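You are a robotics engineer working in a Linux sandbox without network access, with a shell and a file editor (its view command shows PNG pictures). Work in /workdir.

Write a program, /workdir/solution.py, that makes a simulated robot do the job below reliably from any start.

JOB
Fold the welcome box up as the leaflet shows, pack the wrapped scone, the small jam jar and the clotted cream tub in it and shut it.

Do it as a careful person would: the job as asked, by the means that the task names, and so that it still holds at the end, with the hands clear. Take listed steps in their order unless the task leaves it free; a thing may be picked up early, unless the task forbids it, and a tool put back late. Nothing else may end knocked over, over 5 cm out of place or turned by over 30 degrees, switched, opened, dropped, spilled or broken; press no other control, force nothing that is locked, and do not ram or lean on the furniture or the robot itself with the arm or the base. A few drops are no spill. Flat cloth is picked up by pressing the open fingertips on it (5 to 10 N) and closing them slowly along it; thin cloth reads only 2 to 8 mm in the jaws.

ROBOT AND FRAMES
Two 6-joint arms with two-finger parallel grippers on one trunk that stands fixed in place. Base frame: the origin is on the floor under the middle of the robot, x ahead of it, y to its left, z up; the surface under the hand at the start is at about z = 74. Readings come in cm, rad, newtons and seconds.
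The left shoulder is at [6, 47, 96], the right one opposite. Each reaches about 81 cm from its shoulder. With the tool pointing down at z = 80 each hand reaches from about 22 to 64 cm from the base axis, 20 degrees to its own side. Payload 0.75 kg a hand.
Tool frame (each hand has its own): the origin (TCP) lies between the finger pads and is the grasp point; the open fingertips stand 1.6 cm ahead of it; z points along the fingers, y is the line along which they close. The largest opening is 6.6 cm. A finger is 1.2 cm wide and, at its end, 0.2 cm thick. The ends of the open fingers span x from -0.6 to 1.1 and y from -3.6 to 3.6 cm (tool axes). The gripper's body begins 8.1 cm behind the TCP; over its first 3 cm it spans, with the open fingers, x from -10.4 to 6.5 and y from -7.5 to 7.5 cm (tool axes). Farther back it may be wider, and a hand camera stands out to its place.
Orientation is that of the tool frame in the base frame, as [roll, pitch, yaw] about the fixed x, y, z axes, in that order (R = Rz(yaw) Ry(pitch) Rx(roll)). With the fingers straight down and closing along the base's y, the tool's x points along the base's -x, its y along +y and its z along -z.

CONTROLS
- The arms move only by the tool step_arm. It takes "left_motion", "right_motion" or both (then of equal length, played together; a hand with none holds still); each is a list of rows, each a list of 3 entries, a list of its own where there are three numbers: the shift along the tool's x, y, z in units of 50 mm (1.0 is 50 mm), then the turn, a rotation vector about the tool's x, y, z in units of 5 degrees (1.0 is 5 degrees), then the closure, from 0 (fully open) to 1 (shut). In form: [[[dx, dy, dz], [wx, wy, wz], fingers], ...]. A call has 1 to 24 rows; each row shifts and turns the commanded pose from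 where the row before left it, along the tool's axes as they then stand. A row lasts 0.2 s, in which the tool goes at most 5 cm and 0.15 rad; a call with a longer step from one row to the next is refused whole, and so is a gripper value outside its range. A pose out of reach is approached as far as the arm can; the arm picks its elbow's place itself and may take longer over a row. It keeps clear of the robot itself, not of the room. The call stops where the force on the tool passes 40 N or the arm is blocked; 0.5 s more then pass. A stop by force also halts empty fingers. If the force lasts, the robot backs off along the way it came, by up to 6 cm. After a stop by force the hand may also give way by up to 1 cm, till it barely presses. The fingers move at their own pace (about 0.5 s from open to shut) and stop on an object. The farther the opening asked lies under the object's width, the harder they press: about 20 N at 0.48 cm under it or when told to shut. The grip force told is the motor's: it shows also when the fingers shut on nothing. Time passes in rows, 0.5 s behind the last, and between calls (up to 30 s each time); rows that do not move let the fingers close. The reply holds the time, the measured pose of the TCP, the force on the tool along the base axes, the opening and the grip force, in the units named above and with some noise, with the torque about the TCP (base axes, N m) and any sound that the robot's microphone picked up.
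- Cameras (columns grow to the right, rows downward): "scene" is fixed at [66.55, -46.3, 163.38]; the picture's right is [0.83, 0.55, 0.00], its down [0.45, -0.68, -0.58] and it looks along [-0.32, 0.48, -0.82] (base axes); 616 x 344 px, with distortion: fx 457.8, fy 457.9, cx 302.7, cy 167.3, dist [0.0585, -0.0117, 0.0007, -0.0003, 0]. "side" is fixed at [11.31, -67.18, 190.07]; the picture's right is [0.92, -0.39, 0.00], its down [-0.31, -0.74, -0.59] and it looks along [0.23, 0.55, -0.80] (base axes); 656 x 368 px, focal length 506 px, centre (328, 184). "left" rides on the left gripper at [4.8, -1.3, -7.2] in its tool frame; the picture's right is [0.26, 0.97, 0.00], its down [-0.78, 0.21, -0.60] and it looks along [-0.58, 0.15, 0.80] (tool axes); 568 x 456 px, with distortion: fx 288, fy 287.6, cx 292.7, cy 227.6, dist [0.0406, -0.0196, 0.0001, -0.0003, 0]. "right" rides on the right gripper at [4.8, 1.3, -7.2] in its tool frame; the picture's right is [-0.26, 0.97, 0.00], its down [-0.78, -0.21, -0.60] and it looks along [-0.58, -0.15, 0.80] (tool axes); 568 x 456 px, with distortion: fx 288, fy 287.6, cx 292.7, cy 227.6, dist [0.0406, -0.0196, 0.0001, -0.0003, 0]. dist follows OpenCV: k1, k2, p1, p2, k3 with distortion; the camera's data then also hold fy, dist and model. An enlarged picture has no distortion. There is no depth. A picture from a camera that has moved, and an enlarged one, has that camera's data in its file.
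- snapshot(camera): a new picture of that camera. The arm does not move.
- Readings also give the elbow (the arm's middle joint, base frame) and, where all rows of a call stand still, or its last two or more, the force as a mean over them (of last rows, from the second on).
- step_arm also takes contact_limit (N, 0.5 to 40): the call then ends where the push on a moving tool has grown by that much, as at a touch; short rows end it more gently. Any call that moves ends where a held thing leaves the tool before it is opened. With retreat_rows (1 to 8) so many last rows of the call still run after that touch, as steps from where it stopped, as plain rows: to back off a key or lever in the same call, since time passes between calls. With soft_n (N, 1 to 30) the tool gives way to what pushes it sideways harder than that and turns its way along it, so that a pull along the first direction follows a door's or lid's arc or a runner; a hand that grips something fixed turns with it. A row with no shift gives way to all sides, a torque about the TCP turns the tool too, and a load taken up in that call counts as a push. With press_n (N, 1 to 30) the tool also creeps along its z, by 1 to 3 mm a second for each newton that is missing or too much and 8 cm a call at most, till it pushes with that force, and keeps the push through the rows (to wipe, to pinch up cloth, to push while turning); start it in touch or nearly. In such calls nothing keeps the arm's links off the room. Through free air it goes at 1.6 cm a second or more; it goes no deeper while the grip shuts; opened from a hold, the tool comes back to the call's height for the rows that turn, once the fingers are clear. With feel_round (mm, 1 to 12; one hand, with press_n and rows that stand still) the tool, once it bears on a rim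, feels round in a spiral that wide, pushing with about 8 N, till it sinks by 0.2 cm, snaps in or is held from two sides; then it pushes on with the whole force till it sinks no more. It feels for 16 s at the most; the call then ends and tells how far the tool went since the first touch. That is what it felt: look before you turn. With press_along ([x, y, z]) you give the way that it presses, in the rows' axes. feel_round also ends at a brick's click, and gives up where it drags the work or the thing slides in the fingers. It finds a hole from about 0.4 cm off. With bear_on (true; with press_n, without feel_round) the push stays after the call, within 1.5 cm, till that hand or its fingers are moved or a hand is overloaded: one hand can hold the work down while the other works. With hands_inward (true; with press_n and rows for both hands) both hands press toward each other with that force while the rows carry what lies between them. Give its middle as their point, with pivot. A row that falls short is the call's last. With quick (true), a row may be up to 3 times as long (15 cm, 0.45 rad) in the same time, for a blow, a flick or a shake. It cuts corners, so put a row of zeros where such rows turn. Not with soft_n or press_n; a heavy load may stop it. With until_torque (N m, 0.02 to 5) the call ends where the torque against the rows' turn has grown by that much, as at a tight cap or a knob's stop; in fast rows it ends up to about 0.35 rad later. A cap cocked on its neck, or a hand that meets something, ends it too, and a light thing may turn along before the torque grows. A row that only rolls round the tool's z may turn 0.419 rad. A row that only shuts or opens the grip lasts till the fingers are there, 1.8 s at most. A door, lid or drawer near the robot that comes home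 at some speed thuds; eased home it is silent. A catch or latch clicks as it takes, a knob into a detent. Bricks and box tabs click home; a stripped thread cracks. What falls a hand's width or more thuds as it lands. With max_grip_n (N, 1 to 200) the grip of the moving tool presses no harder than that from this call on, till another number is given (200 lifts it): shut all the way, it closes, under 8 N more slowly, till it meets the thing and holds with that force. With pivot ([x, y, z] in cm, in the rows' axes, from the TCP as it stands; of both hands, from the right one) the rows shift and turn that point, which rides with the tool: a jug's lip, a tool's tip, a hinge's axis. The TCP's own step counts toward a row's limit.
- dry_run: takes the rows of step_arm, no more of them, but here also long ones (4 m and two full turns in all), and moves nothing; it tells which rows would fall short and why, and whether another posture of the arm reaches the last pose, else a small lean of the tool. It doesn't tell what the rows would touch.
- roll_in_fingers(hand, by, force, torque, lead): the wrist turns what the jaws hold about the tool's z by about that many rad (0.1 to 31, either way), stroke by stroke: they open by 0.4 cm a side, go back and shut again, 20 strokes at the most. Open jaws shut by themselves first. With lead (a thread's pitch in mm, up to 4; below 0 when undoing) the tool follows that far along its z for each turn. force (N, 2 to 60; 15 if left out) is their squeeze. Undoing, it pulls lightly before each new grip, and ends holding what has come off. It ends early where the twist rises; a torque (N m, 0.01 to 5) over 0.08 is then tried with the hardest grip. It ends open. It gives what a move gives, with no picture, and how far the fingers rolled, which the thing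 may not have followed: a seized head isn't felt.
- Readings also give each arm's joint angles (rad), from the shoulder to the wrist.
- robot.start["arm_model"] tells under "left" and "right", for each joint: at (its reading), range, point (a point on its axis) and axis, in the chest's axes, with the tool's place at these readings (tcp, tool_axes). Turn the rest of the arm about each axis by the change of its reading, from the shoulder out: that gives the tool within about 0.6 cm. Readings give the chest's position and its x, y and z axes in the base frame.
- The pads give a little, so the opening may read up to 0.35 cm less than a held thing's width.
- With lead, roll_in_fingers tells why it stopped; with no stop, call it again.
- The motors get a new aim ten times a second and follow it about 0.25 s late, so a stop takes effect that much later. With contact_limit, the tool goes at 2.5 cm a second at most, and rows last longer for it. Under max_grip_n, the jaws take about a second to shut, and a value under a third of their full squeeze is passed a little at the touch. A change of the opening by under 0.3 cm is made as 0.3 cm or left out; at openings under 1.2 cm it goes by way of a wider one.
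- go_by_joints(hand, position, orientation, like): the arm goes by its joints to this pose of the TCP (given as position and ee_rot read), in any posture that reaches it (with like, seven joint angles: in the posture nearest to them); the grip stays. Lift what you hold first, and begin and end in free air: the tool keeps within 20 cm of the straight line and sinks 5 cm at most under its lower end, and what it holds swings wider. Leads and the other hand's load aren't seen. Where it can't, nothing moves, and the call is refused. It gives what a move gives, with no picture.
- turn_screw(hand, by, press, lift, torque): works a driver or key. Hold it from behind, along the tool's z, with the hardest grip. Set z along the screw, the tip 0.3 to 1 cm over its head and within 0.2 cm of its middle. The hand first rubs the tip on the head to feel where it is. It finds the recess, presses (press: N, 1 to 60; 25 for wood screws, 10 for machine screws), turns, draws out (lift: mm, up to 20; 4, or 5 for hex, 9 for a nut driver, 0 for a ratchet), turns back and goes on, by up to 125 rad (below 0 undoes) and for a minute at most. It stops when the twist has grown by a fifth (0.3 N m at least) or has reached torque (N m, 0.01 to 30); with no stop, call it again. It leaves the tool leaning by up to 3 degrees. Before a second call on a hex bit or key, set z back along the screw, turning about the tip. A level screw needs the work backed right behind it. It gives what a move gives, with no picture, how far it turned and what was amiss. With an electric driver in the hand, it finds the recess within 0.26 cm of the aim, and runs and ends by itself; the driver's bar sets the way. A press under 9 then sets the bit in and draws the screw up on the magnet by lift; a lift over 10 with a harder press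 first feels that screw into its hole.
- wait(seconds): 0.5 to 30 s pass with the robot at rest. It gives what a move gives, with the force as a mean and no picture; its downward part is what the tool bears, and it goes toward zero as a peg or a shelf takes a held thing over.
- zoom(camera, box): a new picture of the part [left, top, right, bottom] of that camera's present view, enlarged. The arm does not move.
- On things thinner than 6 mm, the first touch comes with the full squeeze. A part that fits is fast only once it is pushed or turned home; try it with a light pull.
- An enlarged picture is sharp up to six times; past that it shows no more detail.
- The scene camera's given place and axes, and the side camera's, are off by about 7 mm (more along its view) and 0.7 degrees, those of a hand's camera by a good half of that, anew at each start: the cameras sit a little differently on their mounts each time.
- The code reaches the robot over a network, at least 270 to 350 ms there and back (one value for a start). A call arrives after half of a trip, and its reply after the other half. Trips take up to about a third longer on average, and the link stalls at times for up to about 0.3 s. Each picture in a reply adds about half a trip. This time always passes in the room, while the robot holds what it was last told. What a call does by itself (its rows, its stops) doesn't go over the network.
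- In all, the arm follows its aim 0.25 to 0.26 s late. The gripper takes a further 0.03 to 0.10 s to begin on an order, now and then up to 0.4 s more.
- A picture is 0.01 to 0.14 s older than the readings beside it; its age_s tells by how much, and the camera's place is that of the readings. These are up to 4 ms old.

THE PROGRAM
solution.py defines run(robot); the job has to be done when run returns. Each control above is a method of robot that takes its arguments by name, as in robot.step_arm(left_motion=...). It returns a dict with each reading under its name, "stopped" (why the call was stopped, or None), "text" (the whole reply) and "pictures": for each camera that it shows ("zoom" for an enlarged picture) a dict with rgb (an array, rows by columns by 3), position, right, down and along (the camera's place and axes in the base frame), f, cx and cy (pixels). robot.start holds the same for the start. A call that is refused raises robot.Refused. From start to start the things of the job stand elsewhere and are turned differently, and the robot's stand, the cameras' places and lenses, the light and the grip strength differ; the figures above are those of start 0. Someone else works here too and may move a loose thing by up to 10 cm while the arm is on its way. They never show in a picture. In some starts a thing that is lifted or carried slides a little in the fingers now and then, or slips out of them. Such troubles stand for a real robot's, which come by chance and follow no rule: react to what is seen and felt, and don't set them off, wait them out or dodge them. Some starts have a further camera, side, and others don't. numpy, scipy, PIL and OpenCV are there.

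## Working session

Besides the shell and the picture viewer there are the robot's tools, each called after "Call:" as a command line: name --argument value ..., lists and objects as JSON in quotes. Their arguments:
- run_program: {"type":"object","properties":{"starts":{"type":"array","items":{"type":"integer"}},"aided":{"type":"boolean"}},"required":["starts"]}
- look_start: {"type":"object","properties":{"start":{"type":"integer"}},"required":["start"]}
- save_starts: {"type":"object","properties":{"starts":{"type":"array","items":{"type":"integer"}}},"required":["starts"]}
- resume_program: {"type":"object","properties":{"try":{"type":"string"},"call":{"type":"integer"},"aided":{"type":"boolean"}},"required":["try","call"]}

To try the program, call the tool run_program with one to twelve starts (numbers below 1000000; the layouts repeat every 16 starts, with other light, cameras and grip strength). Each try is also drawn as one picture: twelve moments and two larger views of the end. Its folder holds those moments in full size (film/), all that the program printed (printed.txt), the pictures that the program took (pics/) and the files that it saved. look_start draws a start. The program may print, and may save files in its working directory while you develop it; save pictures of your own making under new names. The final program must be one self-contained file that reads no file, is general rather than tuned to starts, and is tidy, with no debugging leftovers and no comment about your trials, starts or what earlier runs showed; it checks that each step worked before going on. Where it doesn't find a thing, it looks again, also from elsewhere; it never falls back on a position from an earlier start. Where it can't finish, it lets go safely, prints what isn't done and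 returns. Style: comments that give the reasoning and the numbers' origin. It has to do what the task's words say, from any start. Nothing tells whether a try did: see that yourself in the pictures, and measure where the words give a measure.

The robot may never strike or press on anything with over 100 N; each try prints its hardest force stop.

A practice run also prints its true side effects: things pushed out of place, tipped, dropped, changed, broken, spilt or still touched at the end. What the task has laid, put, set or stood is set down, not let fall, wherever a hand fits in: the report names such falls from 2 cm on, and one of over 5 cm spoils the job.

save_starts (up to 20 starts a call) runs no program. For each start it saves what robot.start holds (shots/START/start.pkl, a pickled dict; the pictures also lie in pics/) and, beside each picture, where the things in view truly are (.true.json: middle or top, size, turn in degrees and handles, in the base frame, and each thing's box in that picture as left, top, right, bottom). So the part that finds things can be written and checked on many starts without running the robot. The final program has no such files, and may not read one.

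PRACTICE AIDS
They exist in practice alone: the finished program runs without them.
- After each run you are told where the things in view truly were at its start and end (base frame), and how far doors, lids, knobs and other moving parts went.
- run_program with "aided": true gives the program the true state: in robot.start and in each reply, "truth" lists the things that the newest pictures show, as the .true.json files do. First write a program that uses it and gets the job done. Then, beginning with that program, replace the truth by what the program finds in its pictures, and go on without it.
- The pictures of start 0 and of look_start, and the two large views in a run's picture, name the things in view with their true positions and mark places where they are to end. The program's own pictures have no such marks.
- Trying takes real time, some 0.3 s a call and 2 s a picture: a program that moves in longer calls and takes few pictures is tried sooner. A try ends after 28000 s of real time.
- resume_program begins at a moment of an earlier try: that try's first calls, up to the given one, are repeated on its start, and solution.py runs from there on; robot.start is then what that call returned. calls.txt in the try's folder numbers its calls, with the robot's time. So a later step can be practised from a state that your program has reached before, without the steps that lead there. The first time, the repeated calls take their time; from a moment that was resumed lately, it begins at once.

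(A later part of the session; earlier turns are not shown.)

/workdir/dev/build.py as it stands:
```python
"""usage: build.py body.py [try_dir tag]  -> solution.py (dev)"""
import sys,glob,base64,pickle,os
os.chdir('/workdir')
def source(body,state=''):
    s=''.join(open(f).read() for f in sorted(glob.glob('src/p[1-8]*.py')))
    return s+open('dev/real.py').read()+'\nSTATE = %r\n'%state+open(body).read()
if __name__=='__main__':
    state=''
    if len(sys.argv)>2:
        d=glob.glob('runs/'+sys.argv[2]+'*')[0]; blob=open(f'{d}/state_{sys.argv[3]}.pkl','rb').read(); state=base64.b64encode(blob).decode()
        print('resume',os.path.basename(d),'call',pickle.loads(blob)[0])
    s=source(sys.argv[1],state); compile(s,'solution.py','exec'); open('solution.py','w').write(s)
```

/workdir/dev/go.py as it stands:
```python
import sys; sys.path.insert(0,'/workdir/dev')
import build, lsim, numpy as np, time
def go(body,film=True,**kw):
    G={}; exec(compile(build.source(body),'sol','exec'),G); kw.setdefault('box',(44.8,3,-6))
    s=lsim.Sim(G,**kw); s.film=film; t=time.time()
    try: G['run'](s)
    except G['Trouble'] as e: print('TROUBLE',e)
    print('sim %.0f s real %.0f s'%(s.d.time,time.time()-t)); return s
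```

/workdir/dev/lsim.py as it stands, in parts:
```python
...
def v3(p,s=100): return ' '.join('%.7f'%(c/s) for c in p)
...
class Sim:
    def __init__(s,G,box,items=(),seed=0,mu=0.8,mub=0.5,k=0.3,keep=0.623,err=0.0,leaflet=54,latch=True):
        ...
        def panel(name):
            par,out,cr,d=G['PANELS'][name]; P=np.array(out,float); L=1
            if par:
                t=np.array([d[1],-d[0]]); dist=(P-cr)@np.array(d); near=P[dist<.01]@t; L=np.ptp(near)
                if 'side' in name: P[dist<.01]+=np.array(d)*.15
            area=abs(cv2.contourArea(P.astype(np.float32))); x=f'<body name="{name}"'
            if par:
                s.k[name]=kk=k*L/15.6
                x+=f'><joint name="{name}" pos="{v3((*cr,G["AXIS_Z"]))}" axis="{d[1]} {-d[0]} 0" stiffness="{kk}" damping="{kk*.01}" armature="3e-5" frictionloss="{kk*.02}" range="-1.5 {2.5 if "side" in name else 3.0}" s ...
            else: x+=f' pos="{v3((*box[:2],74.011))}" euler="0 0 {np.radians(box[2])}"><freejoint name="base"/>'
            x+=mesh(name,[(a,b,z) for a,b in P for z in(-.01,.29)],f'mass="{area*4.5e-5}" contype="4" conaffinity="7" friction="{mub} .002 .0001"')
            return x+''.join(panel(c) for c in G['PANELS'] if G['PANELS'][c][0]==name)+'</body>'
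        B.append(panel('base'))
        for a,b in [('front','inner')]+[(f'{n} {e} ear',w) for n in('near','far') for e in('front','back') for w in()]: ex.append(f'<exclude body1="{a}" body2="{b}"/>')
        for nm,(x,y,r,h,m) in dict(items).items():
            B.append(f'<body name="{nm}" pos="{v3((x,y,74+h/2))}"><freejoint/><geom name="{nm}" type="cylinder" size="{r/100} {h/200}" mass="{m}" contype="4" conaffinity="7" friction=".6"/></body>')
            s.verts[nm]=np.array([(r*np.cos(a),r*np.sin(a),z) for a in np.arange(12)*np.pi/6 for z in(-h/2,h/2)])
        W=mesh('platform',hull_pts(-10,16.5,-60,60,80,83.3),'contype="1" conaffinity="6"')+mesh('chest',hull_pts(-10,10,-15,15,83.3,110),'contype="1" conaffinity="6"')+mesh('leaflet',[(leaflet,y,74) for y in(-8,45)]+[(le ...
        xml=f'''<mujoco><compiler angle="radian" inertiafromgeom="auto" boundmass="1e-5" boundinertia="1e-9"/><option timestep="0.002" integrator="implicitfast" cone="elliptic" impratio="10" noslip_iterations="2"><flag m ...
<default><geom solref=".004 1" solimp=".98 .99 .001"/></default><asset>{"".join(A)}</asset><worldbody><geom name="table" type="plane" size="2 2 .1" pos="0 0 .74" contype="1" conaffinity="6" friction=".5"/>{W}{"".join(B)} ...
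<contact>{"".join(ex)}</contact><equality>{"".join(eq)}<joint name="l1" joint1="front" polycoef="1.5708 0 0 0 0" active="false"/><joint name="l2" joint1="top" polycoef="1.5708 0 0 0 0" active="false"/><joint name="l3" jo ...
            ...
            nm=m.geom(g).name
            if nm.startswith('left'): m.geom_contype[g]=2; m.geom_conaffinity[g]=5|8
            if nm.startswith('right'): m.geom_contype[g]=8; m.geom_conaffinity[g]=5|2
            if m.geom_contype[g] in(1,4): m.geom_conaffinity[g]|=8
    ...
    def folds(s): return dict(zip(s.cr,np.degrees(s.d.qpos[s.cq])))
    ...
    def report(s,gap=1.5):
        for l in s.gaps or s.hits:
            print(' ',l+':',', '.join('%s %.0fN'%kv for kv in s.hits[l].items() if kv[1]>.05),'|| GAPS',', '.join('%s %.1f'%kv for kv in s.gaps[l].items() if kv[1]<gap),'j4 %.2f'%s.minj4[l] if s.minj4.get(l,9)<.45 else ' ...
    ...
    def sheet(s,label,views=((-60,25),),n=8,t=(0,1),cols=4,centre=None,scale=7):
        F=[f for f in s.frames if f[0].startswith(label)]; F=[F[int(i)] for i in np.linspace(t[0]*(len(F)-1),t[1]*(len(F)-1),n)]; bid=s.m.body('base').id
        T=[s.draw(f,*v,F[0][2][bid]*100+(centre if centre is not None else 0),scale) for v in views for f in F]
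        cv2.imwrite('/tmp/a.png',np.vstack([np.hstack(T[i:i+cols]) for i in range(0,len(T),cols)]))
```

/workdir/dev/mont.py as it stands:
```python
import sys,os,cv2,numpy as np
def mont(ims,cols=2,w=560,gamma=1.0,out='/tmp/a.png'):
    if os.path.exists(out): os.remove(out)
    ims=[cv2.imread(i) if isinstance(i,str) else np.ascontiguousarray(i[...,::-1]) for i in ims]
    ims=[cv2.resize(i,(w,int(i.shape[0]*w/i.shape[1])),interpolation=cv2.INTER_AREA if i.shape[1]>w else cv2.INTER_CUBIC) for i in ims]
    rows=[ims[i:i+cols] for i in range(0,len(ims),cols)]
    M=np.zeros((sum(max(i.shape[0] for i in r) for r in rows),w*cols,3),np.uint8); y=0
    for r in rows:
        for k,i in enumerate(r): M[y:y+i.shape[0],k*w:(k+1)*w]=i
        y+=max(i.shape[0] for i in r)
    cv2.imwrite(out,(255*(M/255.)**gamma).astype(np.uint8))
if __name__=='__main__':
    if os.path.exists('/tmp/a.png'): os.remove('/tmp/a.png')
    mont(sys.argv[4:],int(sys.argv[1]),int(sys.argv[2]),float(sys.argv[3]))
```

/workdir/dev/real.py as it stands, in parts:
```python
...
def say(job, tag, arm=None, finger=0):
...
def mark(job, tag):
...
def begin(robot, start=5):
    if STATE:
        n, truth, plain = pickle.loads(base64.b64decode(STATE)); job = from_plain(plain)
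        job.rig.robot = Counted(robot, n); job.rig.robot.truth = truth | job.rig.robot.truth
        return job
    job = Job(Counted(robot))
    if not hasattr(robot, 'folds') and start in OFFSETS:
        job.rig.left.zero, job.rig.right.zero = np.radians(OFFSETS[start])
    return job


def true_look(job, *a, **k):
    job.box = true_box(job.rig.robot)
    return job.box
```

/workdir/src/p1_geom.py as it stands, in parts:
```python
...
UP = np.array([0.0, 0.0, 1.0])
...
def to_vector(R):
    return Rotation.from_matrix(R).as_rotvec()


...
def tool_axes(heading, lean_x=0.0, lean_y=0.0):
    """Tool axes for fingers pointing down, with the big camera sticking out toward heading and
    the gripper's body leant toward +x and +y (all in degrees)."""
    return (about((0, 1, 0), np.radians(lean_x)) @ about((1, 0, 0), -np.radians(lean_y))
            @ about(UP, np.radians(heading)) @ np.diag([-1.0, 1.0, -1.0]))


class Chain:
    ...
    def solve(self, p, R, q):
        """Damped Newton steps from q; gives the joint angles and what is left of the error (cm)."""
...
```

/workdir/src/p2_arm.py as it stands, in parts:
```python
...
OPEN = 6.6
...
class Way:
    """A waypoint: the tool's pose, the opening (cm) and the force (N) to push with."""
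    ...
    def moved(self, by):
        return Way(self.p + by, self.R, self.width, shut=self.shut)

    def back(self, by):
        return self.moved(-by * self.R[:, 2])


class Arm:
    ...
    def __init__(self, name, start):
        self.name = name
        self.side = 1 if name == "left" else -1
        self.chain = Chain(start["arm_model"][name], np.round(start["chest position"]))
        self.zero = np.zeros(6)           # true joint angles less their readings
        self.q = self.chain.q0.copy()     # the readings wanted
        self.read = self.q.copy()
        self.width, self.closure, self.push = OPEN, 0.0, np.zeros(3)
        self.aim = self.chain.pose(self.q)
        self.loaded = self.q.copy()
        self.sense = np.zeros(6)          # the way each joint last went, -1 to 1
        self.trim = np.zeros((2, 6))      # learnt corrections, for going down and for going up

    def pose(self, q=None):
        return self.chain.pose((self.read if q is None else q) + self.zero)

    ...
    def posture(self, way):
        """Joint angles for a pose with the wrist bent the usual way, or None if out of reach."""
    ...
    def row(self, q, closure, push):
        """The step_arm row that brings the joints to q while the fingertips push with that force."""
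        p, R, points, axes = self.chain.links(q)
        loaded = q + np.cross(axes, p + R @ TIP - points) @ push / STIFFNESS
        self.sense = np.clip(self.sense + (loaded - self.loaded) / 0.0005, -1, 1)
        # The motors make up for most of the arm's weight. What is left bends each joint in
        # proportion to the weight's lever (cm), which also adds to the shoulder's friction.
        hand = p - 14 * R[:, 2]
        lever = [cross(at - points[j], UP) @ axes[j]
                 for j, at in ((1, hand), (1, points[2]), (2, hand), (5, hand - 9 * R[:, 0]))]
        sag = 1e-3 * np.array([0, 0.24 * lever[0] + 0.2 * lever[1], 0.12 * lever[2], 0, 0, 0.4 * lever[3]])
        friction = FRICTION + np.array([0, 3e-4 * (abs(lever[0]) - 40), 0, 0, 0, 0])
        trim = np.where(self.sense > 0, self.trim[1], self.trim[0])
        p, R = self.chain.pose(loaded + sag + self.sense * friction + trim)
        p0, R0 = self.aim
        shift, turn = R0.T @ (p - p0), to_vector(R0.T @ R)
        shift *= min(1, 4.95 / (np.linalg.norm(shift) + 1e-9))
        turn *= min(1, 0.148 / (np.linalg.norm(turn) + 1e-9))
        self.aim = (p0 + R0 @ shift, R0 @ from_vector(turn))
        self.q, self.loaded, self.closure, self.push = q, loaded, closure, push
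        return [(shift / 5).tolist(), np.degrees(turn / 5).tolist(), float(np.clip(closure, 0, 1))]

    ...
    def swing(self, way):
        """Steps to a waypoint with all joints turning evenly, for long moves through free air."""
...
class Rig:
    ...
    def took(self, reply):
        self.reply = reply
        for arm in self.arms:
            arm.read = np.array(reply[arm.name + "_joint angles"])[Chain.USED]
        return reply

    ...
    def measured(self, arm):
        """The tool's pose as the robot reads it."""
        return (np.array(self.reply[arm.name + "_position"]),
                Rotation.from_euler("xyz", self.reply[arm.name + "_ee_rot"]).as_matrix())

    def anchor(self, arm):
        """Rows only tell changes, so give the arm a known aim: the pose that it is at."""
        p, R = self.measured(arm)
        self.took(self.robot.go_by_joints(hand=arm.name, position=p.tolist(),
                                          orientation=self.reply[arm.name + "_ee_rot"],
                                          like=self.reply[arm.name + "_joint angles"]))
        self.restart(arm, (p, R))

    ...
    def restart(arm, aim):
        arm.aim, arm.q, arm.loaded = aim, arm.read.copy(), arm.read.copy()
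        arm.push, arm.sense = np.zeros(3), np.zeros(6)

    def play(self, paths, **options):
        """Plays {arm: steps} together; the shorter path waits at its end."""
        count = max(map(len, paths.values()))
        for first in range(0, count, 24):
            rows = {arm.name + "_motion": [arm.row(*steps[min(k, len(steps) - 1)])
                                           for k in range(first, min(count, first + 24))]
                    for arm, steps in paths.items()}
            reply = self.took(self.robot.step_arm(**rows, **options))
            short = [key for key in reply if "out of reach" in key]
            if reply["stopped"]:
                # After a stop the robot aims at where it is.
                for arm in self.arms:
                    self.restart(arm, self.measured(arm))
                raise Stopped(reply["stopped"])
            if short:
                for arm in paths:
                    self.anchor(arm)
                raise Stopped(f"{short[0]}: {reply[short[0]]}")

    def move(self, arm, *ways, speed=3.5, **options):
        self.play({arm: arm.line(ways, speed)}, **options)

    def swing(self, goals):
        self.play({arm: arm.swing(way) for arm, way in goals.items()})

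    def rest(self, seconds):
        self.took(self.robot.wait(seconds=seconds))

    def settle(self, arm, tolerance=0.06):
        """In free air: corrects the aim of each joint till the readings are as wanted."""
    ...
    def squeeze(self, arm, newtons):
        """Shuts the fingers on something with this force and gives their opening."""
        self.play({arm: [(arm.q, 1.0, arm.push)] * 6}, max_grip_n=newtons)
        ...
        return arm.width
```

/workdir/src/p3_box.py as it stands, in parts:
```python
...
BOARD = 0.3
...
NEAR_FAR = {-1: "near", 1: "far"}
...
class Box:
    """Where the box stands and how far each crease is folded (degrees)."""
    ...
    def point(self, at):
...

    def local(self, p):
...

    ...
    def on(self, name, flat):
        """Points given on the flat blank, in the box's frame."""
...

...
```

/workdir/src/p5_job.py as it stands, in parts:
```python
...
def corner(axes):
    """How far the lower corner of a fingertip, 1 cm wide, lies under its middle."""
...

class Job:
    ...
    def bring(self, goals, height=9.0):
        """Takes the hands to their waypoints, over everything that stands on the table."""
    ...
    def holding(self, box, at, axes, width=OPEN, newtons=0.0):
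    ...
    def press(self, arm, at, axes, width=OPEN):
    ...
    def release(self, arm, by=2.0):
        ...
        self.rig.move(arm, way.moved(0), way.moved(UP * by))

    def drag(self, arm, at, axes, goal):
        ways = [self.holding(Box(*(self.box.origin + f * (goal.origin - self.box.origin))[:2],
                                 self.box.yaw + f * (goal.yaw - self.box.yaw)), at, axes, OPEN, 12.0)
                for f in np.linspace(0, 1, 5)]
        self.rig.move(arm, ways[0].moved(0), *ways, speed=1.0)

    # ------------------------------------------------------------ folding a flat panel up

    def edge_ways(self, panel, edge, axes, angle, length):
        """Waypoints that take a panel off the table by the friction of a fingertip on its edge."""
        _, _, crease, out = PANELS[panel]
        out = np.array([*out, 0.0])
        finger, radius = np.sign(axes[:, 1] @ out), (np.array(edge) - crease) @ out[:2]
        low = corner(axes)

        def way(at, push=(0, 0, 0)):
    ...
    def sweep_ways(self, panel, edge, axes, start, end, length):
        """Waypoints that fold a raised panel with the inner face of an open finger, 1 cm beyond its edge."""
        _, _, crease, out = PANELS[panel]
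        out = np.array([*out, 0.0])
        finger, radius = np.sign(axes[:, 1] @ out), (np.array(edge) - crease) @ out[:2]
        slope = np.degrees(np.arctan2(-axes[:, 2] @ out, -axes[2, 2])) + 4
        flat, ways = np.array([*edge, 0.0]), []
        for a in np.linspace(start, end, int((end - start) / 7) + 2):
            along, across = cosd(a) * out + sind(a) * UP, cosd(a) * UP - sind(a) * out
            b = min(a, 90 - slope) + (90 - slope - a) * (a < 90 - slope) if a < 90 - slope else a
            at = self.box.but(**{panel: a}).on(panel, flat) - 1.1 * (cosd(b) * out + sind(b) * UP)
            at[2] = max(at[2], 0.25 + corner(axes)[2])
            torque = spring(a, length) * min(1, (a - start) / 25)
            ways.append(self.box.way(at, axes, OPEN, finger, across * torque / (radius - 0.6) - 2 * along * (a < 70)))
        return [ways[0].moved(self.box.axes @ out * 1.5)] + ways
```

Call:
run_program --starts '[5]' --aided true

```text
start 5: the program crashed; ended at 0 s after 1 calls; force stops 0; side effects: none; picture: runs/023_start5/film.png
truly, at the start (base frame, cm): welcome box middle [44.8, 3.0, 74.1], turned -6.0 degrees; wrapped scone middle [61.6, -16.2, 75.5], turned 135.0 degrees; welcome box inside top [44.8, 3.2, 74.3], turned -6.0 degrees; small jam jar middle [44.7, -21.6, 75.6], turned 63.0 degrees; clotted cream tub middle [38.3, -30.2, 75.3], turned -17.0 degrees; welcome box left side middle [33.6, 4.3, 74.1], turned to -0.0 degrees (shut 90.0, open 0.0); welcome box left back ear middle [34.8, 15.0, 74.1], turned to 0.0 degrees (shut 90.0, open 0.0); welcome box back wall middle [46.0, 13.8, 74.1], turned to -0.0 degrees (shut 90.0, open 0.0); welcome box left front ear middle [32.4, -6.4, 74.1], turned to -0.0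 degrees (shut 90.0, open 0.0); welcome box front wall middle [43.6, -7.7, 74.1], turned to -0.0 degrees (shut 90.0, open 0.0); welcome box inner wall middle [43.0, -13.6, 74.1], turned to -0.0 degrees (shut 90.0, open 0.0); welcome box left lid wing middle [37.0, 25.5, 74.1], turned to 0.0 degrees (shut 90.0, open 0.0); welcome box wall top middle [43.3, -10.7, 74.1], turned to -0.0 degrees (shut 90.0, open 0.0); welcome box lid middle [47.2, 24.0, 74.1], turned to 0.0 degrees (shut 90.0, open 0.0); welcome box right side middle [56.1, 1.8, 74.1], turned to -0.0 degrees (shut 90.0, open 0.0); welcome box right back ear middle [57.2, 12.5, 74.1], turned to 0.0 degrees (shut 90.0, open 0.0)
truly, at the end (base frame, cm): welcome box middle [44.8, 3.0, 74.1], turned -6.0 degrees; wrapped scone middle [61.6, -16.2, 75.5], turned 135.0 degrees; welcome box inside top [44.8, 3.2, 74.3], turned -6.0 degrees; small jam jar middle [44.7, -21.6, 75.6], turned 63.0 degrees; clotted cream tub middle [38.3, -30.2, 75.3], turned -17.0 degrees; welcome box left side middle [33.6, 4.3, 74.1], turned to -0.0 degrees (shut 90.0, open 0.0); welcome box left back ear middle [34.8, 15.0, 74.1], turned to 0.0 degrees (shut 90.0, open 0.0); welcome box back wall middle [46.0, 13.8, 74.1], turned to -0.0 degrees (shut 90.0, open 0.0); welcome box left front ear middle [32.4, -6.4, 74.1], turned to -0.0 degrees (shut 90.0, open 0.0); welcome box front wall middle [43.6, -7.7, 74.1], turned to -0.0 degrees (shut 90.0, open 0.0); welcome box inner wall middle [43.0, -13.6, 74.1], turned to -0.0 degrees (shut 90.0, open 0.0); welcome box left lid wing middle [37.0, 25.5, 74.1], turned to 0.0 degrees (shut 90.0, open 0.0); welcome box wall top middle [43.3, -10.7, 74.1], turned to -0.0 degrees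 (shut 90.0, open 0.0); welcome box lid middle [47.2, 24.0, 74.1], turned to 0.0 degrees (shut 90.0, open 0.0); welcome box right side middle [56.1, 1.8, 74.1], turned to -0.0 degrees (shut 90.0, open 0.0); welcome box right back ear middle [57.2, 12.5, 74.1], turned to 0.0 degrees (shut 90.0, open 0.0)
truly, parts that move: welcome box left side turns from 90 (shut) to 0 (open) degrees: -0 at the start, -0 to -0 on the way, -0 at the end; welcome box left back ear turns from 90 (shut) to 0 (open) degrees: 0 at the start, 0 to 0 on the way, 0 at the end; welcome box back wall turns from 90 (shut) to 0 (open) degrees: -0 at the start, -0 to -0 on the way, -0 at the end; welcome box left front ear turns from 90 (shut) to 0 (open) degrees: -0 at the start, -0 to -0 on the way, -0 at the end; welcome box front wall turns from 90 (shut) to 0 (open) degrees: -0 at the start, -0 to -0 on the way, -0 at the end; welcome box inner wall turns from 90 (shut) to 0 (open) degrees: -0 at the start, -0 to -0 on the way, -0 at the end; welcome box left lid wing turns from 90 (shut) to 0 (open) degrees: 0 at the start, 0 to 0 on the way, 0 at the end; welcome box wall top turns from 90 (shut) to 0 (open) degrees: -0 at the start, -0 to -0 on the way, -0 at the end
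Traceback (most recent call last):
  File "solution.py", line 585, in run
    true_look(j); say(j, 'start'); mark(j, 'drag')
    ~~~~~~~~~^^^
  File "solution.py", line 579, in true_look
    job.box = true_box(job.rig.robot)
              ~~~~~~~~^^^^^^^^^^^^^^^
  File "solution.py", line 517, in true_box
    if hasattr(robot._r, 'folds'): return robot._r.box()
                                          ~~~~~~~~~~~~^^
Refused: no such method
```

```bash
cd /workdir; sed -i "s/hasattr(robot._r, 'folds')/type(robot._r).__name__ == 'Sim'/g; s/not hasattr(robot, 'folds')/type(robot).__name__ != 'Sim'/" dev/real.py; python3 dev/build.py /tmp/b1.py
```

```text
(no output)
```

Call:
run_program --starts '[5]' --aided true

```text
start 5: the program crashed; ended at 22 s after 11 calls; force stops 0; side effects: cream tea box is still touched; picture: runs/024_start5/film.png
truly, at the start (base frame, cm): welcome box middle [44.8, 3.0, 74.1], turned -6.0 degrees; wrapped scone middle [61.6, -16.2, 75.5], turned 135.0 degrees; welcome box inside top [44.8, 3.2, 74.3], turned -6.0 degrees; small jam jar middle [44.7, -21.6, 75.6], turned 63.0 degrees; clotted cream tub middle [38.3, -30.2, 75.3], turned -17.0 degrees; welcome box left side middle [33.6, 4.3, 74.1], turned to -0.0 degrees (shut 90.0, open 0.0); welcome box left back ear middle [34.8, 15.0, 74.1], turned to 0.0 degrees (shut 90.0, open 0.0); welcome box back wall middle [46.0, 13.8, 74.1], turned to -0.0 degrees (shut 90.0, open 0.0); welcome box left front ear middle [32.4, -6.4, 74.1], turned to -0.0 degrees (shut 90.0, open 0.0); welcome box front wall middle [43.6, -7.7, 74.1], turned to -0.0 degrees (shut 90.0, open 0.0); welcome box inner wall middle [43.0, -13.6, 74.1], turned to -0.0 degrees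 (shut 90.0, open 0.0); welcome box left lid wing middle [37.0, 25.5, 74.1], turned to 0.0 degrees (shut 90.0, open 0.0); welcome box wall top middle [43.3, -10.7, 74.1], turned to -0.0 degrees (shut 90.0, open 0.0); welcome box lid middle [47.2, 24.0, 74.1], turned to 0.0 degrees (shut 90.0, open 0.0); welcome box right side middle [56.1, 1.8, 74.1], turned to -0.0 degrees (shut 90.0, open 0.0); welcome box right back ear middle [57.2, 12.5, 74.1], turned to 0.0 degrees (shut 90.0, open 0.0)
truly, at the end (base frame, cm): welcome box middle [39.0, 3.8, 74.1], turned -6.0 degrees; wrapped scone middle [61.6, -16.2, 75.5], turned 135.0 degrees; welcome box inside top [39.0, 3.9, 74.3], turned -6.0 degrees; small jam jar middle [44.7, -21.6, 75.6], turned 63.0 degrees; clotted cream tub middle [38.3, -30.2, 75.3], turned -17.0 degrees; welcome box left side middle [27.7, 4.9, 74.2], turned to 0.0 degrees (shut 90.0, open 0.0); welcome box left front ear middle [26.6, -5.8, 74.2], turned to 0.0 degrees (shut 90.0, open 0.0); welcome box back wall middle [40.0, 14.5, 74.1], turned to 0.0 degrees (shut 90.0, open 0.0); welcome box right side middle [50.2, 2.6, 74.2], turned to 0.0 degrees (shut 90.0, open 0.0); welcome box right back ear middle [51.3, 13.3, 74.2], turned to 0.0 degrees (shut 90.0, open 0.0); welcome box front wall middle [37.9, -7.0, 74.2], turned to 0.1 degrees (shut 90.0, open 0.0); welcome box left back ear middle [28.8, 15.6, 74.2], turned to 0.1 degrees (shut 90.0, open 0.0); welcome box wall top middle [37.6, -10.0, 74.2], turned to -0.0 degrees (shut 90.0, open 0.0); welcome box right front ear middle [49.1, -8.1, 74.2], turned to 0.0 degrees (shut 90.0, open 0.0); welcome box inner wall middle [37.3, -12.9, 74.2], turned to -0.0 degrees (shut 90.0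, open 0.0); welcome box lid middle [41.1, 24.8, 74.2], turned to -0.0 degrees (shut 90.0, open 0.0)
truly, parts that move: welcome box left side turns from 90 (shut) to 0 (open) degrees: -0 at the start, -0 to -0 on the way, 0 at the end; welcome box left back ear turns from 90 (shut) to 0 (open) degrees: 0 at the start, 0 to 0.1 on the way, 0.1 at the end; welcome box back wall turns from 90 (shut) to 0 (open) degrees: -0 at the start, -0 to -0 on the way, 0 at the end; welcome box left front ear turns from 90 (shut) to 0 (open) degrees: -0 at the start, -0 to -0 on the way, 0 at the end; welcome box front wall turns from 90 (shut) to 0 (open) degrees: -0 at the start, -0 to 0.1 on the way, 0.1 at the end; welcome box inner wall turns from 90 (shut) to 0 (open) degrees: -0 at the start, -0 to -0 on the way, -0 at the end; welcome box left lid wing turns from 90 (shut) to 0 (open) degrees: 0 at the start, 0 to 0 on the way, 0 at the end; welcome box wall top turns from 90 (shut) to 0 (open) degrees: -0 at the start, -0 to -0 on the way, -0 at the end
start  box(44.8 3.0 -6.2 t0) 
[drag call 0 t=0]
dragged tip[-1.18, 4.78, -0.02] F[14, -5, 11] w6.49 box(39.3 3.9 -5.9 t0) 
released tip[-1.23, 3.9, 2.83] F[0, 2, -6] w6.60 box(39.0 3.7 -5.8 t0) 
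[near call 5 t=11]
held tip[2.02, 2.21, 0.16] F[5, -7, 28] w6.55 box(39.0 3.8 -5.9 t0) 
Traceback (most recent call last):
  File "solution.py", line 595, in run
    rig.move(R, *come[1:3], speed=0.6); say(j, 'down', R, f)
    ~~~~~~~~^^^^^^^^^^^^^^^^^^^^^^^^^^
  File "solution.py", line 286, in move
    self.play({arm: arm.line(ways, speed)}, **options)
    ~~~~~~~~~^^^^^^^^^^^^^^^^^^^^^^^^^^^^^^^^^^^^^^^^^
  File "solution.py", line 282, in play
    self.anchor(arm)
    ~~~~~~~~~~~^^^^^
  File "solution.py", line 256, in anchor
    self.took(self.robot.go_by_joints(hand=arm.name, position=p.tolist(),
              ~~~~~~~~~~~~~~~~~~~~~~~^^^^^^^^^^^^^^^^^^^^^^^^^^^^^^^^^^^^
  File "solution.py", line 512, in call
    r = f(**kw); self.note(r); return r
Refused: it found no way there; nothing moved
```

```bash
cd /workdir; python3 - <<'E'
import re
s=open('src/p2_arm.py').read()
a=s.index('    def anchor(self, arm):'); b=s.index('    def play(self, paths')
s=s[:a]+'''    def restart(self, arm):
        """After a move that ended early, the robot aims at about where the hand is."""
        arm.aim, arm.q, arm.loaded = self.measured(arm), arm.read.copy(), arm.read.copy()
        arm.push, arm.sense, arm.adrift = np.zeros(3), np.zeros(6), True

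'''+s[b:]
s=s.replace('''                # After a stop the robot aims at where it is.
                for arm in self.arms:
                    self.restart(arm, self.measured(arm))''','''                for arm in self.arms:
                    self.restart(arm)''').replace('self.anchor(arm)','self.restart(arm)')
s=s.replace('''        self.trim = np.zeros((2, 6))      # learnt corrections, for going down and for going up
''','''        self.trim = np.zeros((2, 6))      # learnt corrections, for going down and for going up
        self.command = self.q.copy()      # the joint angles aimed at
        self.adrift = False               # whether the robot's own aim is only roughly known
''')
s=s.replace('''        p, R = self.chain.pose(loaded + sag + self.sense * friction + trim)
''','''        self.command = loaded + sag + self.sense * friction + trim
        p, R = self.chain.pose(self.command)
''')
s=s.replace('''        self.play({arm: arm.swing(way) for arm, way in goals.items()})
''','''        self.play({arm: arm.swing(way) for arm, way in goals.items()})
        for arm in goals:
            if arm.adrift:
                # Rows only tell changes. In free air, the readings show what the robot aims at.
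                arm.aim, arm.adrift = arm.chain.pose(arm.command + arm.read - arm.q), False
''')
open('src/p2_arm.py','w').write(s)
E
cat runs/024_start5/calls.txt | cut -c1-250 | tail -4; python3 dev/mont.py 2 560 0.8 $(ls runs/024_start5/film/* | tail -2)
```

```text
7 15.6 s step_arm
8 16.9 s step_arm
9 19.2 s step_arm
10 21.1 s step_arm
```

View /tmp/a.png

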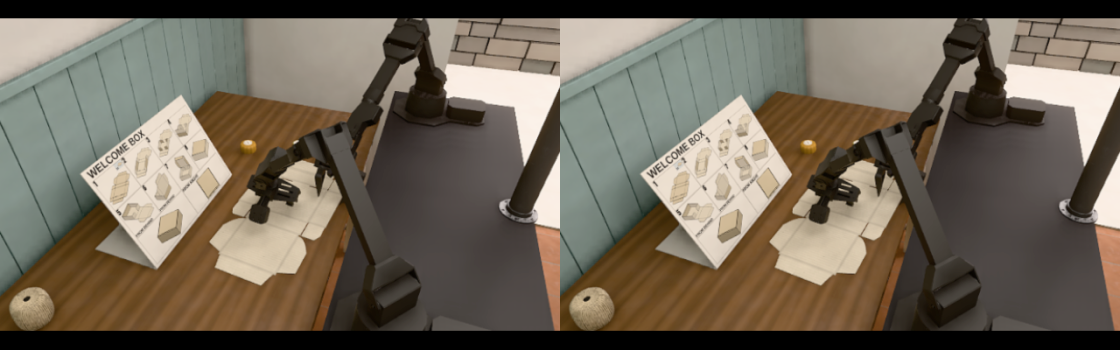

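```bash
cd /workdir; cat >> dev/real.py <<'E'


def probe(job, arm, ways):
    p0, R0 = arm.aim; rows = []
    for w in ways:
        q, _ = arm.solve(w, arm.posture(w) if arm.posture(w) is not None else arm.q); p, R = arm.chain.pose(q)
        rows.append([(R0.T @ (p - p0) / 5).tolist(), np.degrees(to_vector(R0.T @ R) / 5).tolist(), 1 - w.width / OPEN]); p0, R0 = p, R
    return job.rig.robot.dry_run(**{arm.name + '_motion': rows})
E
cat > /tmp/b2.py <<'E'
def run(robot):
    j = begin(robot); rig = j.rig; L, R = rig.arms
    B = Box(0, 0, 0)
    j.bring({R: B.way((32, 0, 8), tool_axes(-90, 0, -22), OPEN, -1)})
    for lx, ly, y in ((-7, -22, 2), (0, -22, 2), (-7, -22, -8), (-7, 0, -8), (-20, -22, 2)):
        r = probe(j, R, [B.way((x, y, 0), tool_axes(-90, lx, ly), OPEN, -1) for x in np.arange(30, 19, -0.5)])
        print(lx, ly, y, r['text'][:330])
    j.bring({L: B.way((38, 2, 6), tool_axes(90, 0, 33), OPEN), R: B.way((38, -10, 6), tool_axes(-90, 0, -22), OPEN)})
    for x in (38, 32, 28):
        r = probe(j, R, [B.way((x, y, 6), tool_axes(-90, 0, -22), OPEN) for y in np.arange(-10, 2, 0.5)])
        print(x, r['text'][:330])
E
python3 dev/build.py /tmp/b2.py
```

```text
(no output)
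```

Call:
resume_program --try "024_start5" --call 0 --aided true

```text
refused: call: 1 to 10 in that try
```

Call:
run_program --starts '[5]' --aided true

```text
start 5: the program ran to its end; ended at 16 s after 14 calls; force stops 0; side effects: none; picture: runs/025_start5/film.png
truly, at the start (base frame, cm): welcome box middle [44.8, 3.0, 74.1], turned -6.0 degrees; wrapped scone middle [61.6, -16.2, 75.5], turned 135.0 degrees; welcome box inside top [44.8, 3.2, 74.3], turned -6.0 degrees; small jam jar middle [44.7, -21.6, 75.6], turned 63.0 degrees; clotted cream tub middle [38.3, -30.2, 75.3], turned -17.0 degrees; welcome box left side middle [33.6, 4.3, 74.1], turned to -0.0 degrees (shut 90.0, open 0.0); welcome box left back ear middle [34.8, 15.0, 74.1], turned to 0.0 degrees (shut 90.0, open 0.0); welcome box back wall middle [46.0, 13.8, 74.1], turned to -0.0 degrees (shut 90.0, open 0.0); welcome box left front ear middle [32.4, -6.4, 74.1], turned to -0.0 degrees (shut 90.0, open 0.0); welcome box front wall middle [43.6, -7.7, 74.1], turned to -0.0 degrees (shut 90.0, open 0.0); welcome box inner wall middle [43.0, -13.6, 74.1], turned to -0.0 degrees (shut 90.0, open 0.0); welcome box left lid wing middle [37.0, 25.5, 74.1], turned to 0.0 degrees (shut 90.0, open 0.0); welcome box wall top middle [43.3, -10.7, 74.1], turned to -0.0 degrees (shut 90.0, open 0.0); welcome box lid middle [47.2, 24.0, 74.1], turned to 0.0 degrees (shut 90.0, open 0.0); welcome box right side middle [56.1, 1.8, 74.1], turned to -0.0 degrees (shut 90.0, open 0.0); welcome box right back ear middle [57.2, 12.5, 74.1], turned to 0.0 degrees (shut 90.0, open 0.0)
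truly, at the end (base frame, cm): welcome box middle [44.8, 3.0, 74.1], turned -6.0 degrees; wrapped scone middle [61.6, -16.2, 75.5], turned 135.0 degrees; welcome box inside top [44.8, 3.2, 74.3], turned -6.0 degrees; small jam jar middle [44.7, -21.6, 75.6], turned 63.0 degrees; clotted cream tub middle [38.3, -30.2, 75.3], turned -17.0 degrees; welcome box wall top middle [43.3, -10.7, 74.1], turned to -0.0 degrees (shut 90.0, open 0.0); welcome box left side middle [33.6, 4.3, 74.1], turned to -0.0 degrees (shut 90.0, open 0.0); welcome box inner wall middle [43.0, -13.6, 74.1], turned to -0.0 degrees (shut 90.0, open 0.0); welcome box front wall middle [43.6, -7.7, 74.1], turned to -0.0 degrees (shut 90.0, open 0.0); welcome box left front ear middle [32.4, -6.4, 74.1], turned to -0.0 degrees (shut 90.0, open 0.0); welcome box left back ear middle [34.8, 15.0, 74.1], turned to 0.0 degrees (shut 90.0, open 0.0); welcome box back wall middle [46.0, 13.8, 74.1], turned to -0.0 degrees (shut 90.0, open 0.0); welcome box right front ear middle [54.9, -8.9, 74.1], turned to -0.0 degrees (shut 90.0, open 0.0); welcome box right side middle [56.1, 1.8, 74.1], turned to -0.0 degrees (shut 90.0, open 0.0); welcome box right back ear middle [57.2, 12.5, 74.1], turned to 0.0 degrees (shut 90.0, open 0.0); welcome box left lid wing middle [37.0, 25.5, 74.1], turned to 0.0 degrees (shut 90.0, open 0.0)
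truly, parts that move: welcome box left side turns from 90 (shut) to 0 (open) degrees: -0 at the start, -0 to -0 on the way, -0 at the end; welcome box left back ear turns from 90 (shut) to 0 (open) degrees: 0 at the start, 0 to 0 on the way, 0 at the end; welcome box back wall turns from 90 (shut) to 0 (open) degrees: -0 at the start, -0 to -0 on the way, -0 at the end; welcome box left front ear turns from 90 (shut) to 0 (open) degrees: -0 at the start, -0 to -0 on the way, -0 at the end; welcome box front wall turns from 90 (shut) to 0 (open) degrees: -0 at the start, -0 to -0 on the way, -0 at the end; welcome box inner wall turns from 90 (shut) to 0 (open) degrees: -0 at the start, -0 to -0 on the way, -0 at the end; welcome box left lid wing turns from 90 (shut) to 0 (open) degrees: 0 at the start, 0 to 0 on the way, 0 at the end; welcome box wall top turns from 90 (shut) to 0 (open) degrees: -0 at the start, -0 to -0 on the way, -0 at the end
-7 -22 2 right hand would fall short: row 15, 16, 17, 18, 19, 20, 21, 22 (row 15: the arm would meet the robot's body; short by 0.5 cm and 0.0 rad; no clear posture reaches the last pose from here; it does with the tool turned by [0.0, 0.471, 0.209] rad about the base axes)
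0 -22 2 right hand would fall short: row 17, 18, 19, 20, 21, 22 (row 17: the arm would meet the robot's body; short by 0.3 cm and 0.0 rad; no clear posture reaches the last pose from here; it does with the tool turned by [0.017, 0.244, 0.105] rad about the base axes)
-7 -22 -8 right hand would fall short: row 16, 17, 18, 19, 20, 21, 22 (row 16: the arm would meet the robot's body; short by 0.9 cm and 0.0 rad; no clear posture reaches the last pose from here; it does with the tool turned by [0.0, 0.471, 0.209] rad about the base axes)
-7 0 -8 right hand would fall short: row 15, 16, 17, 18, 19, 20, 21, 22 (row 15: the arm would meet the robot's body; short by 0.3 cm and 0.0 rad; no clear posture reaches the last pose from here; it does with the tool turned by [0.017, 0.524, 0.017] rad about the base axes)
-20 -22 2 right hand would fall short: row 10, 11, 12, 13, 14, 15, 16, 17, 18, 19, 20, 21, 22 (row 10: the arm would meet the robot's body; short by 0.7 cm and 0.035 rad; no clear posture reaches the last pose from here)
38 every row is in reach
32 every row is in reach
28 every row is in reach
```

```bash
cd /workdir; python3 - <<'E'
s=open('src/p5_job.py').read()
a=s.index('    def drag(self'); b=s.index('    # ------------------------------------------------------------ folding a flat')
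s=s[:a]+'''    def carry(self, arm, goal, lift=0.4):
        """Slides the gripped box to the goal and lets it go."""
        start, way = self.box, arm.way()
        at, axes = start.local(way.p), start.axes.T @ way.R

        def held(f, height):
            box = Box(*(start.origin + f * (goal.origin - start.origin))[:2], start.yaw + f * (goal.yaw - start.yaw))
            return Way(box.point(at) + UP * height, box.axes @ axes, way.width, shut=True)

        self.rig.move(arm, *[held(f, lift) for f in np.linspace(0, 1, 5)], held(1, 0.1), speed=1.2)
        way = arm.way()
        wide = Way(way.p, way.R, way.width + 0.6)
        self.rig.move(arm, wide, wide, wide, wide.back(3.0))
        self.box = Box(*goal.origin[:2], goal.yaw, start.folds)

    def grip_ear(self, s, lean):
        """Pinches a flat back ear across its width, one fingertip in the slit beside the back wall."""
        axes = tool_axes(90, 0, lean)
        way = self.box.way(np.array([s * (8.81 + 5.3 / 2), 9.6, 0]) + corner(axes), axes, 5.3)
        self.bring({self.left: way.moved(UP * 0.9)})
        self.rig.settle(self.left)
        self.rig.move(self.left, way, Way(way.p, way.R, way.width, -2 * UP), speed=0.4)
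        return self.rig.squeeze(self.left, 10)

    def grip_side(self, arm, s, along, lean):
        """Pinches a standing side by its faces."""
        name = NEAR_FAR[s] + " side"
        axes = tool_axes(90 * arm.side, s * (90 - self.box.folds[name]), lean * arm.side)
        way = self.box.way(self.box.on(name, (s * 11.8, along, BOARD / 2)), axes, 3.0)
        self.bring({arm: way.back(4.0)})
        self.rig.move(arm, way, speed=1.5)
        return self.rig.squeeze(arm, 10)

'''+s[b:]
s=s.replace("b = min(a, 90 - slope) + (90 - slope - a) * (a < 90 - slope) if a < 90 - slope else a","b = max(a, 90 - slope)")
open('src/p5_job.py','w').write(s)
s=open('dev/lsim.py').read()
s=s.replace('''f'mass="{area*4.5e-5}" contype="4" conaffinity="7" friction="{mub} .002 .0001"')''','''f'mass="{area*4.5e-5}" contype="16" conaffinity="30" friction="{mub} .002 .0001"')
            x+=''.join(f'<geom name="{name} tip{i}" type="sphere" size=".0015" pos="{v3((a,b,.14))}" mass="1e-6" contype="0" conaffinity="32" friction="{mub} .002 .0001"/>' for i,(a,b) in enumerate(P-.1*np.sign(P-P.mean(0))))''')
s=s.replace('''pos="0 0 .74" contype="1"''','''pos="0 0 .74" contype="33"''')
s=s.replace("if nm.startswith('left'): m.geom_contype[g]=2; m.geom_conaffinity[g]=5|8","if nm.startswith('left'): m.geom_contype[g]=2; m.geom_conaffinity[g]=5|8|16").replace("m.geom_contype[g]=8; m.geom_conaffinity[g]=5|2","m.geom_contype[g]=8; m.geom_conaffinity[g]=5|2|16")
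s=s.replace('noslip_iterations="2"','noslip_iterations="0"').replace('<geom solref=".004 1" solimp=".98 .99 .001"/>','<geom solref=".005 1" solimp=".97 .995 .001"/>')
open('dev/lsim.py','w').write(s)
E
cat > /tmp/b1.py <<'E'
def side(j, s, A, H, lean):
    rig = j.rig
    name = NEAR_FAR[s] + ' side'; mark(j, NEAR_FAR[s])
    hx = tool_axes(90 * H.side, 0, 33 * H.side); sx = tool_axes(90 * A.side, 7 * s, lean * A.side); edge = (13.78 * s, 2.5 * A.side); f = np.sign(sx[0, 1] * s)
    come, lift = j.edge_ways(name, edge, sx, 36, 15.6)
    j.bring({H: j.holding(j.box, (-2 * s, 2 * H.side), hx).moved(2 * UP), A: come[0]})
    j.press(H, (-2 * s, 2 * H.side), hx); say(j, 'held', H)
    rig.move(A, *come[1:3], speed=0.6); say(j, 'down', A, f)
    rig.move(A, *come[3:], speed=0.4); say(j, 'in', A, f)
    for k in range(0, 10, 2):
        rig.move(A, *lift[k:k + 2], speed=0.5); say(j, 'lift', A, f)
    rig.rest(2); say(j, 'rest', A, f)
    w = j.sweep_ways(name, edge, sx, 16, 138, 15.6)
    rig.move(A, lift[-1].moved(j.box.axes[:, 0] * s * 2), w[0], speed=1.0); say(j, 'under', A, f)
    for k in range(1, len(w), 5):
        rig.move(A, *w[k:k + 5], speed=1.0); say(j, 'sweep', A, f)
    rig.rest(5); say(j, 'rest', A, f)
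    rig.move(A, *[x.moved(0) for x in w[:8:-3]], w[9].moved(UP * 3), speed=2.0)
    j.release(H); true_look(j); say(j, 'done')

def run(robot):
    j = begin(robot); rig = j.rig; L, R = rig.arms
    true_look(j); say(j, 'start'); mark(j, 'drag')
    print(j.grip_ear(-1, 0)); j.carry(L, Box(36, 4, 0)); true_look(j); say(j, 'released', L)
    side(j, 1, L, R, 22)
    mark(j, 'shift'); j.bring({R: j.box.way((0, -15, 10), tool_axes(-90, 0, -20), OPEN)})
    print(j.grip_side(L, 1, 2, 20)); j.carry(L, Box(41, 4, 0)); true_look(j); say(j, 'released', L)
    side(j, -1, R, L, 22)
    mark(j, 'end')
E
python3 -c "
import sys; sys.path.insert(0,'dev')
from go import *
s=go('/tmp/b1.py'); s.report(); s.sheet('near',views=((-90,15),(-150,30)),n=8)" | cut -c1-400; python3 dev/build.py /tmp/b1.py
```

```text
start  box(44.8 3.0 -6.0 ) 
4.67
released tip[-11.37, 9.5, 3.29] F[0, 0, 0] w5.27 box(35.9 4.0 -0.2 ) nbe=1
held tip[-2.08, -2.02, 0.57] F[0, 0, 0] w6.60 box(35.9 4.0 -0.2 ) 
down tip[14.69, 2.68, 0.18] F[0, 0, 0] w6.58 box(35.9 4.0 -0.2 ) 
in tip[13.78, 2.54, 0.2] F[0, 0, 0] w6.63 box(35.9 4.0 -0.2 ) 
lift tip[13.79, 2.54, 0.82] F[0, 0, 0] w6.63 box(35.9 4.0 -0.2 ) fs=7
lift tip[13.67, 2.55, 1.32] F[0, 0, 0] w6.63 box(35.9 4.0 -0.2 ) fs=13
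lift tip[13.52, 2.54, 1.91] F[0, 0, 0] w6.63 box(35.9 4.0 -0.2 ) fs=20
lift tip[13.28, 2.54, 2.5] F[0, 0, 0] w6.63 box(35.8 4.0 -0.1 ) fs=27
lift tip[12.97, 2.53, 3.05] F[0, 0, 0] w6.63 box(35.8 4.0 -0.1 ) fs=34
rest tip[12.92, 2.56, 3.07] F[0, 0, 0] w6.63 box(35.8 4.0 -0.1 ) fs=35
under tip[15.07, 2.48, 0.59] F[0, 0, 0] w6.60 box(35.8 4.0 -0.1 ) fs=14
sweep tip[12.24, 2.23, 2.61] F[0, 0, 0] w6.62 box(35.8 4.0 -0.1 ) fs=44
sweep tip[9.82, 2.27, 4.08] F[0, 0, 0] w6.63 box(35.8 4.0 -0.0 ) ns=1 fs=77
sweep tip[8.1, 2.28, 4.19] F[0, 0, 0] w6.64 box(35.6 4.1 0.5 ) ns=1 fs=100
sweep tip[6.78, 2.25, 3.34] F[0, 0, 0] w6.63 box(35.6 4.1 0.5 ) fs=124 ffe=-2 fbe=-2
rest tip[6.67, 2.23, 3.24] F[0, 0, 0] w6.64 box(35.6 4.1 0.5 ) ns=1 fs=126 ffe=-3 fbe=-4
done  box(35.6 4.1 0.9 ) fs=73
0.3
TROUBLE the left hand cannot reach [51.0, 7.0, 79.0]
sim 45 s real 3 s
  drag: left finger-1 | table 9N, left finger1 | near back ear 4N, left finger-1 | near back ear 4N || GAPS left rail | platform 0.5 
  far: base | right finger1 5N, base | right finger-1 5N, left finger-1 | table 8N, far side | left finger-1 12N || GAPS leaflet | left rail 0.7 j4 0.45
  shift: far side | left finger-1 3N, far side | left finger1 3N || GAPS  Traceback (most recent call last):
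  File "<string>", line 4, in <module>
    s=go('/tmp/b1.py'); s.report(); s.sheet('near',views=((-90,15),(-150,30)),n=8)
                                    ~~~~~~~^^^^^^^^^^^^^^^^^^^^^^^^^^^^^^^^^^^^^^^
  File "/workdir/dev/lsim.py", line 158, in sheet
    F=[f for f in s.frames if f[0].startswith(label)]; F=[F[int(i)] for i in np.linspace(t[0]*(len(F)-1),t[1]*(len(F)-1),n)]; bid=s.m.body('base').id
                                                          ~^^^^^^^^
IndexError: list index out of range
```

```bash
cd /workdir; sed -i 's/axes = tool_axes(90 \* arm.side, s \* (90 - self.box.folds\[name\]), lean \* arm.side)/axes = tool_axes(90 * arm.side, 0, lean * arm.side)/' src/p5_job.py; python3 -c "
import sys; sys.path.insert(0,'dev')
from go import *
s=go('/tmp/b1.py'); s.report()" | cut -c1-400 | tail -22; python3 dev/build.py /tmp/b1.py
```

```text
released tip[10.11, 3.07, 6.31] F[0, 0, 0] w0.92 box(40.5 4.2 -1.6 ) fs=73
held tip[1.94, 1.97, 0.57] F[0, 0, 0] w6.60 box(40.5 4.2 -1.6 ) fs=73
down tip[-14.85, -2.45, 0.23] F[0, 0, 0] w6.60 box(40.5 4.2 -1.6 ) fs=72
in tip[-13.82, -2.59, 0.18] F[0, 0, 0] w6.64 box(40.6 4.2 -1.5 ) fs=72
lift tip[-13.79, -2.57, 0.72] F[0, 0, 0] w6.63 box(40.6 4.2 -1.5 ) ns=6 fs=72
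lift tip[-13.71, -2.55, 1.32] F[0, 0, 0] w6.63 box(40.6 4.2 -1.5 ) ns=13 fs=72
lift tip[-13.53, -2.58, 1.86] F[0, 0, 0] w6.63 box(40.6 4.2 -1.5 ) ns=19 fs=72
lift tip[-13.31, -2.6, 2.41] F[0, 0, 0] w6.63 box(40.6 4.2 -1.4 ) ns=26 fs=72
lift tip[-13.06, -2.58, 2.96] F[0, 0, 0] w6.63 box(40.6 4.2 -1.4 ) ns=33 fs=72
rest tip[-12.95, -2.59, 3.06] F[0, 0, 0] w6.63 box(40.6 4.2 -1.4 ) ns=34 fs=72
under tip[-15.18, -2.44, 0.34] F[0, 0, 0] w6.60 box(40.6 4.2 -1.4 ) ns=14 fs=72
sweep tip[-12.52, -2.59, 2.45] F[0, 0, 0] w6.63 box(40.6 4.2 -1.4 ) ns=40 fs=72
sweep tip[-10.0, -2.51, 4.17] F[0, 0, 0] w6.63 box(40.7 4.2 -1.3 ) ns=75 fs=72
sweep tip[-7.76, -2.5, 4.19] F[0, 0, 0] w6.64 box(40.7 4.2 -1.3 ) ns=105 fs=72
sweep tip[-6.34, -2.41, 3.43] F[0, 0, 0] w6.64 box(40.7 4.2 -1.3 ) ns=129 nfe=-5 nbe=-5 fs=72
rest tip[-6.26, -2.41, 3.36] F[0, 0, 0] w6.63 box(40.7 4.2 -1.3 ) ns=130 nfe=-6 nbe=-7 fs=72
done  box(40.7 4.2 -1.3 ) ns=75 fs=72
sim 71 s real 6 s
  drag: left finger-1 | table 9N, left finger1 | near back ear 4N, left finger-1 | near back ear 4N || GAPS left rail | platform 0.5 
  far: base | right finger1 5N, base | right finger-1 5N, left finger-1 | table 8N, far side | left finger-1 12N || GAPS leaflet | left rail 0.7 j4 0.45
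  shift: far side | left finger-1 9N, far side | left finger1 6N || GAPS leaflet | left rail 0.0 
  near: base | left finger1 5N, base | left finger-1 3N, right finger-1 | table 16N, near side | right finger-1 12N || GAPS leaflet | left rail 1.5 j4 0.41
```

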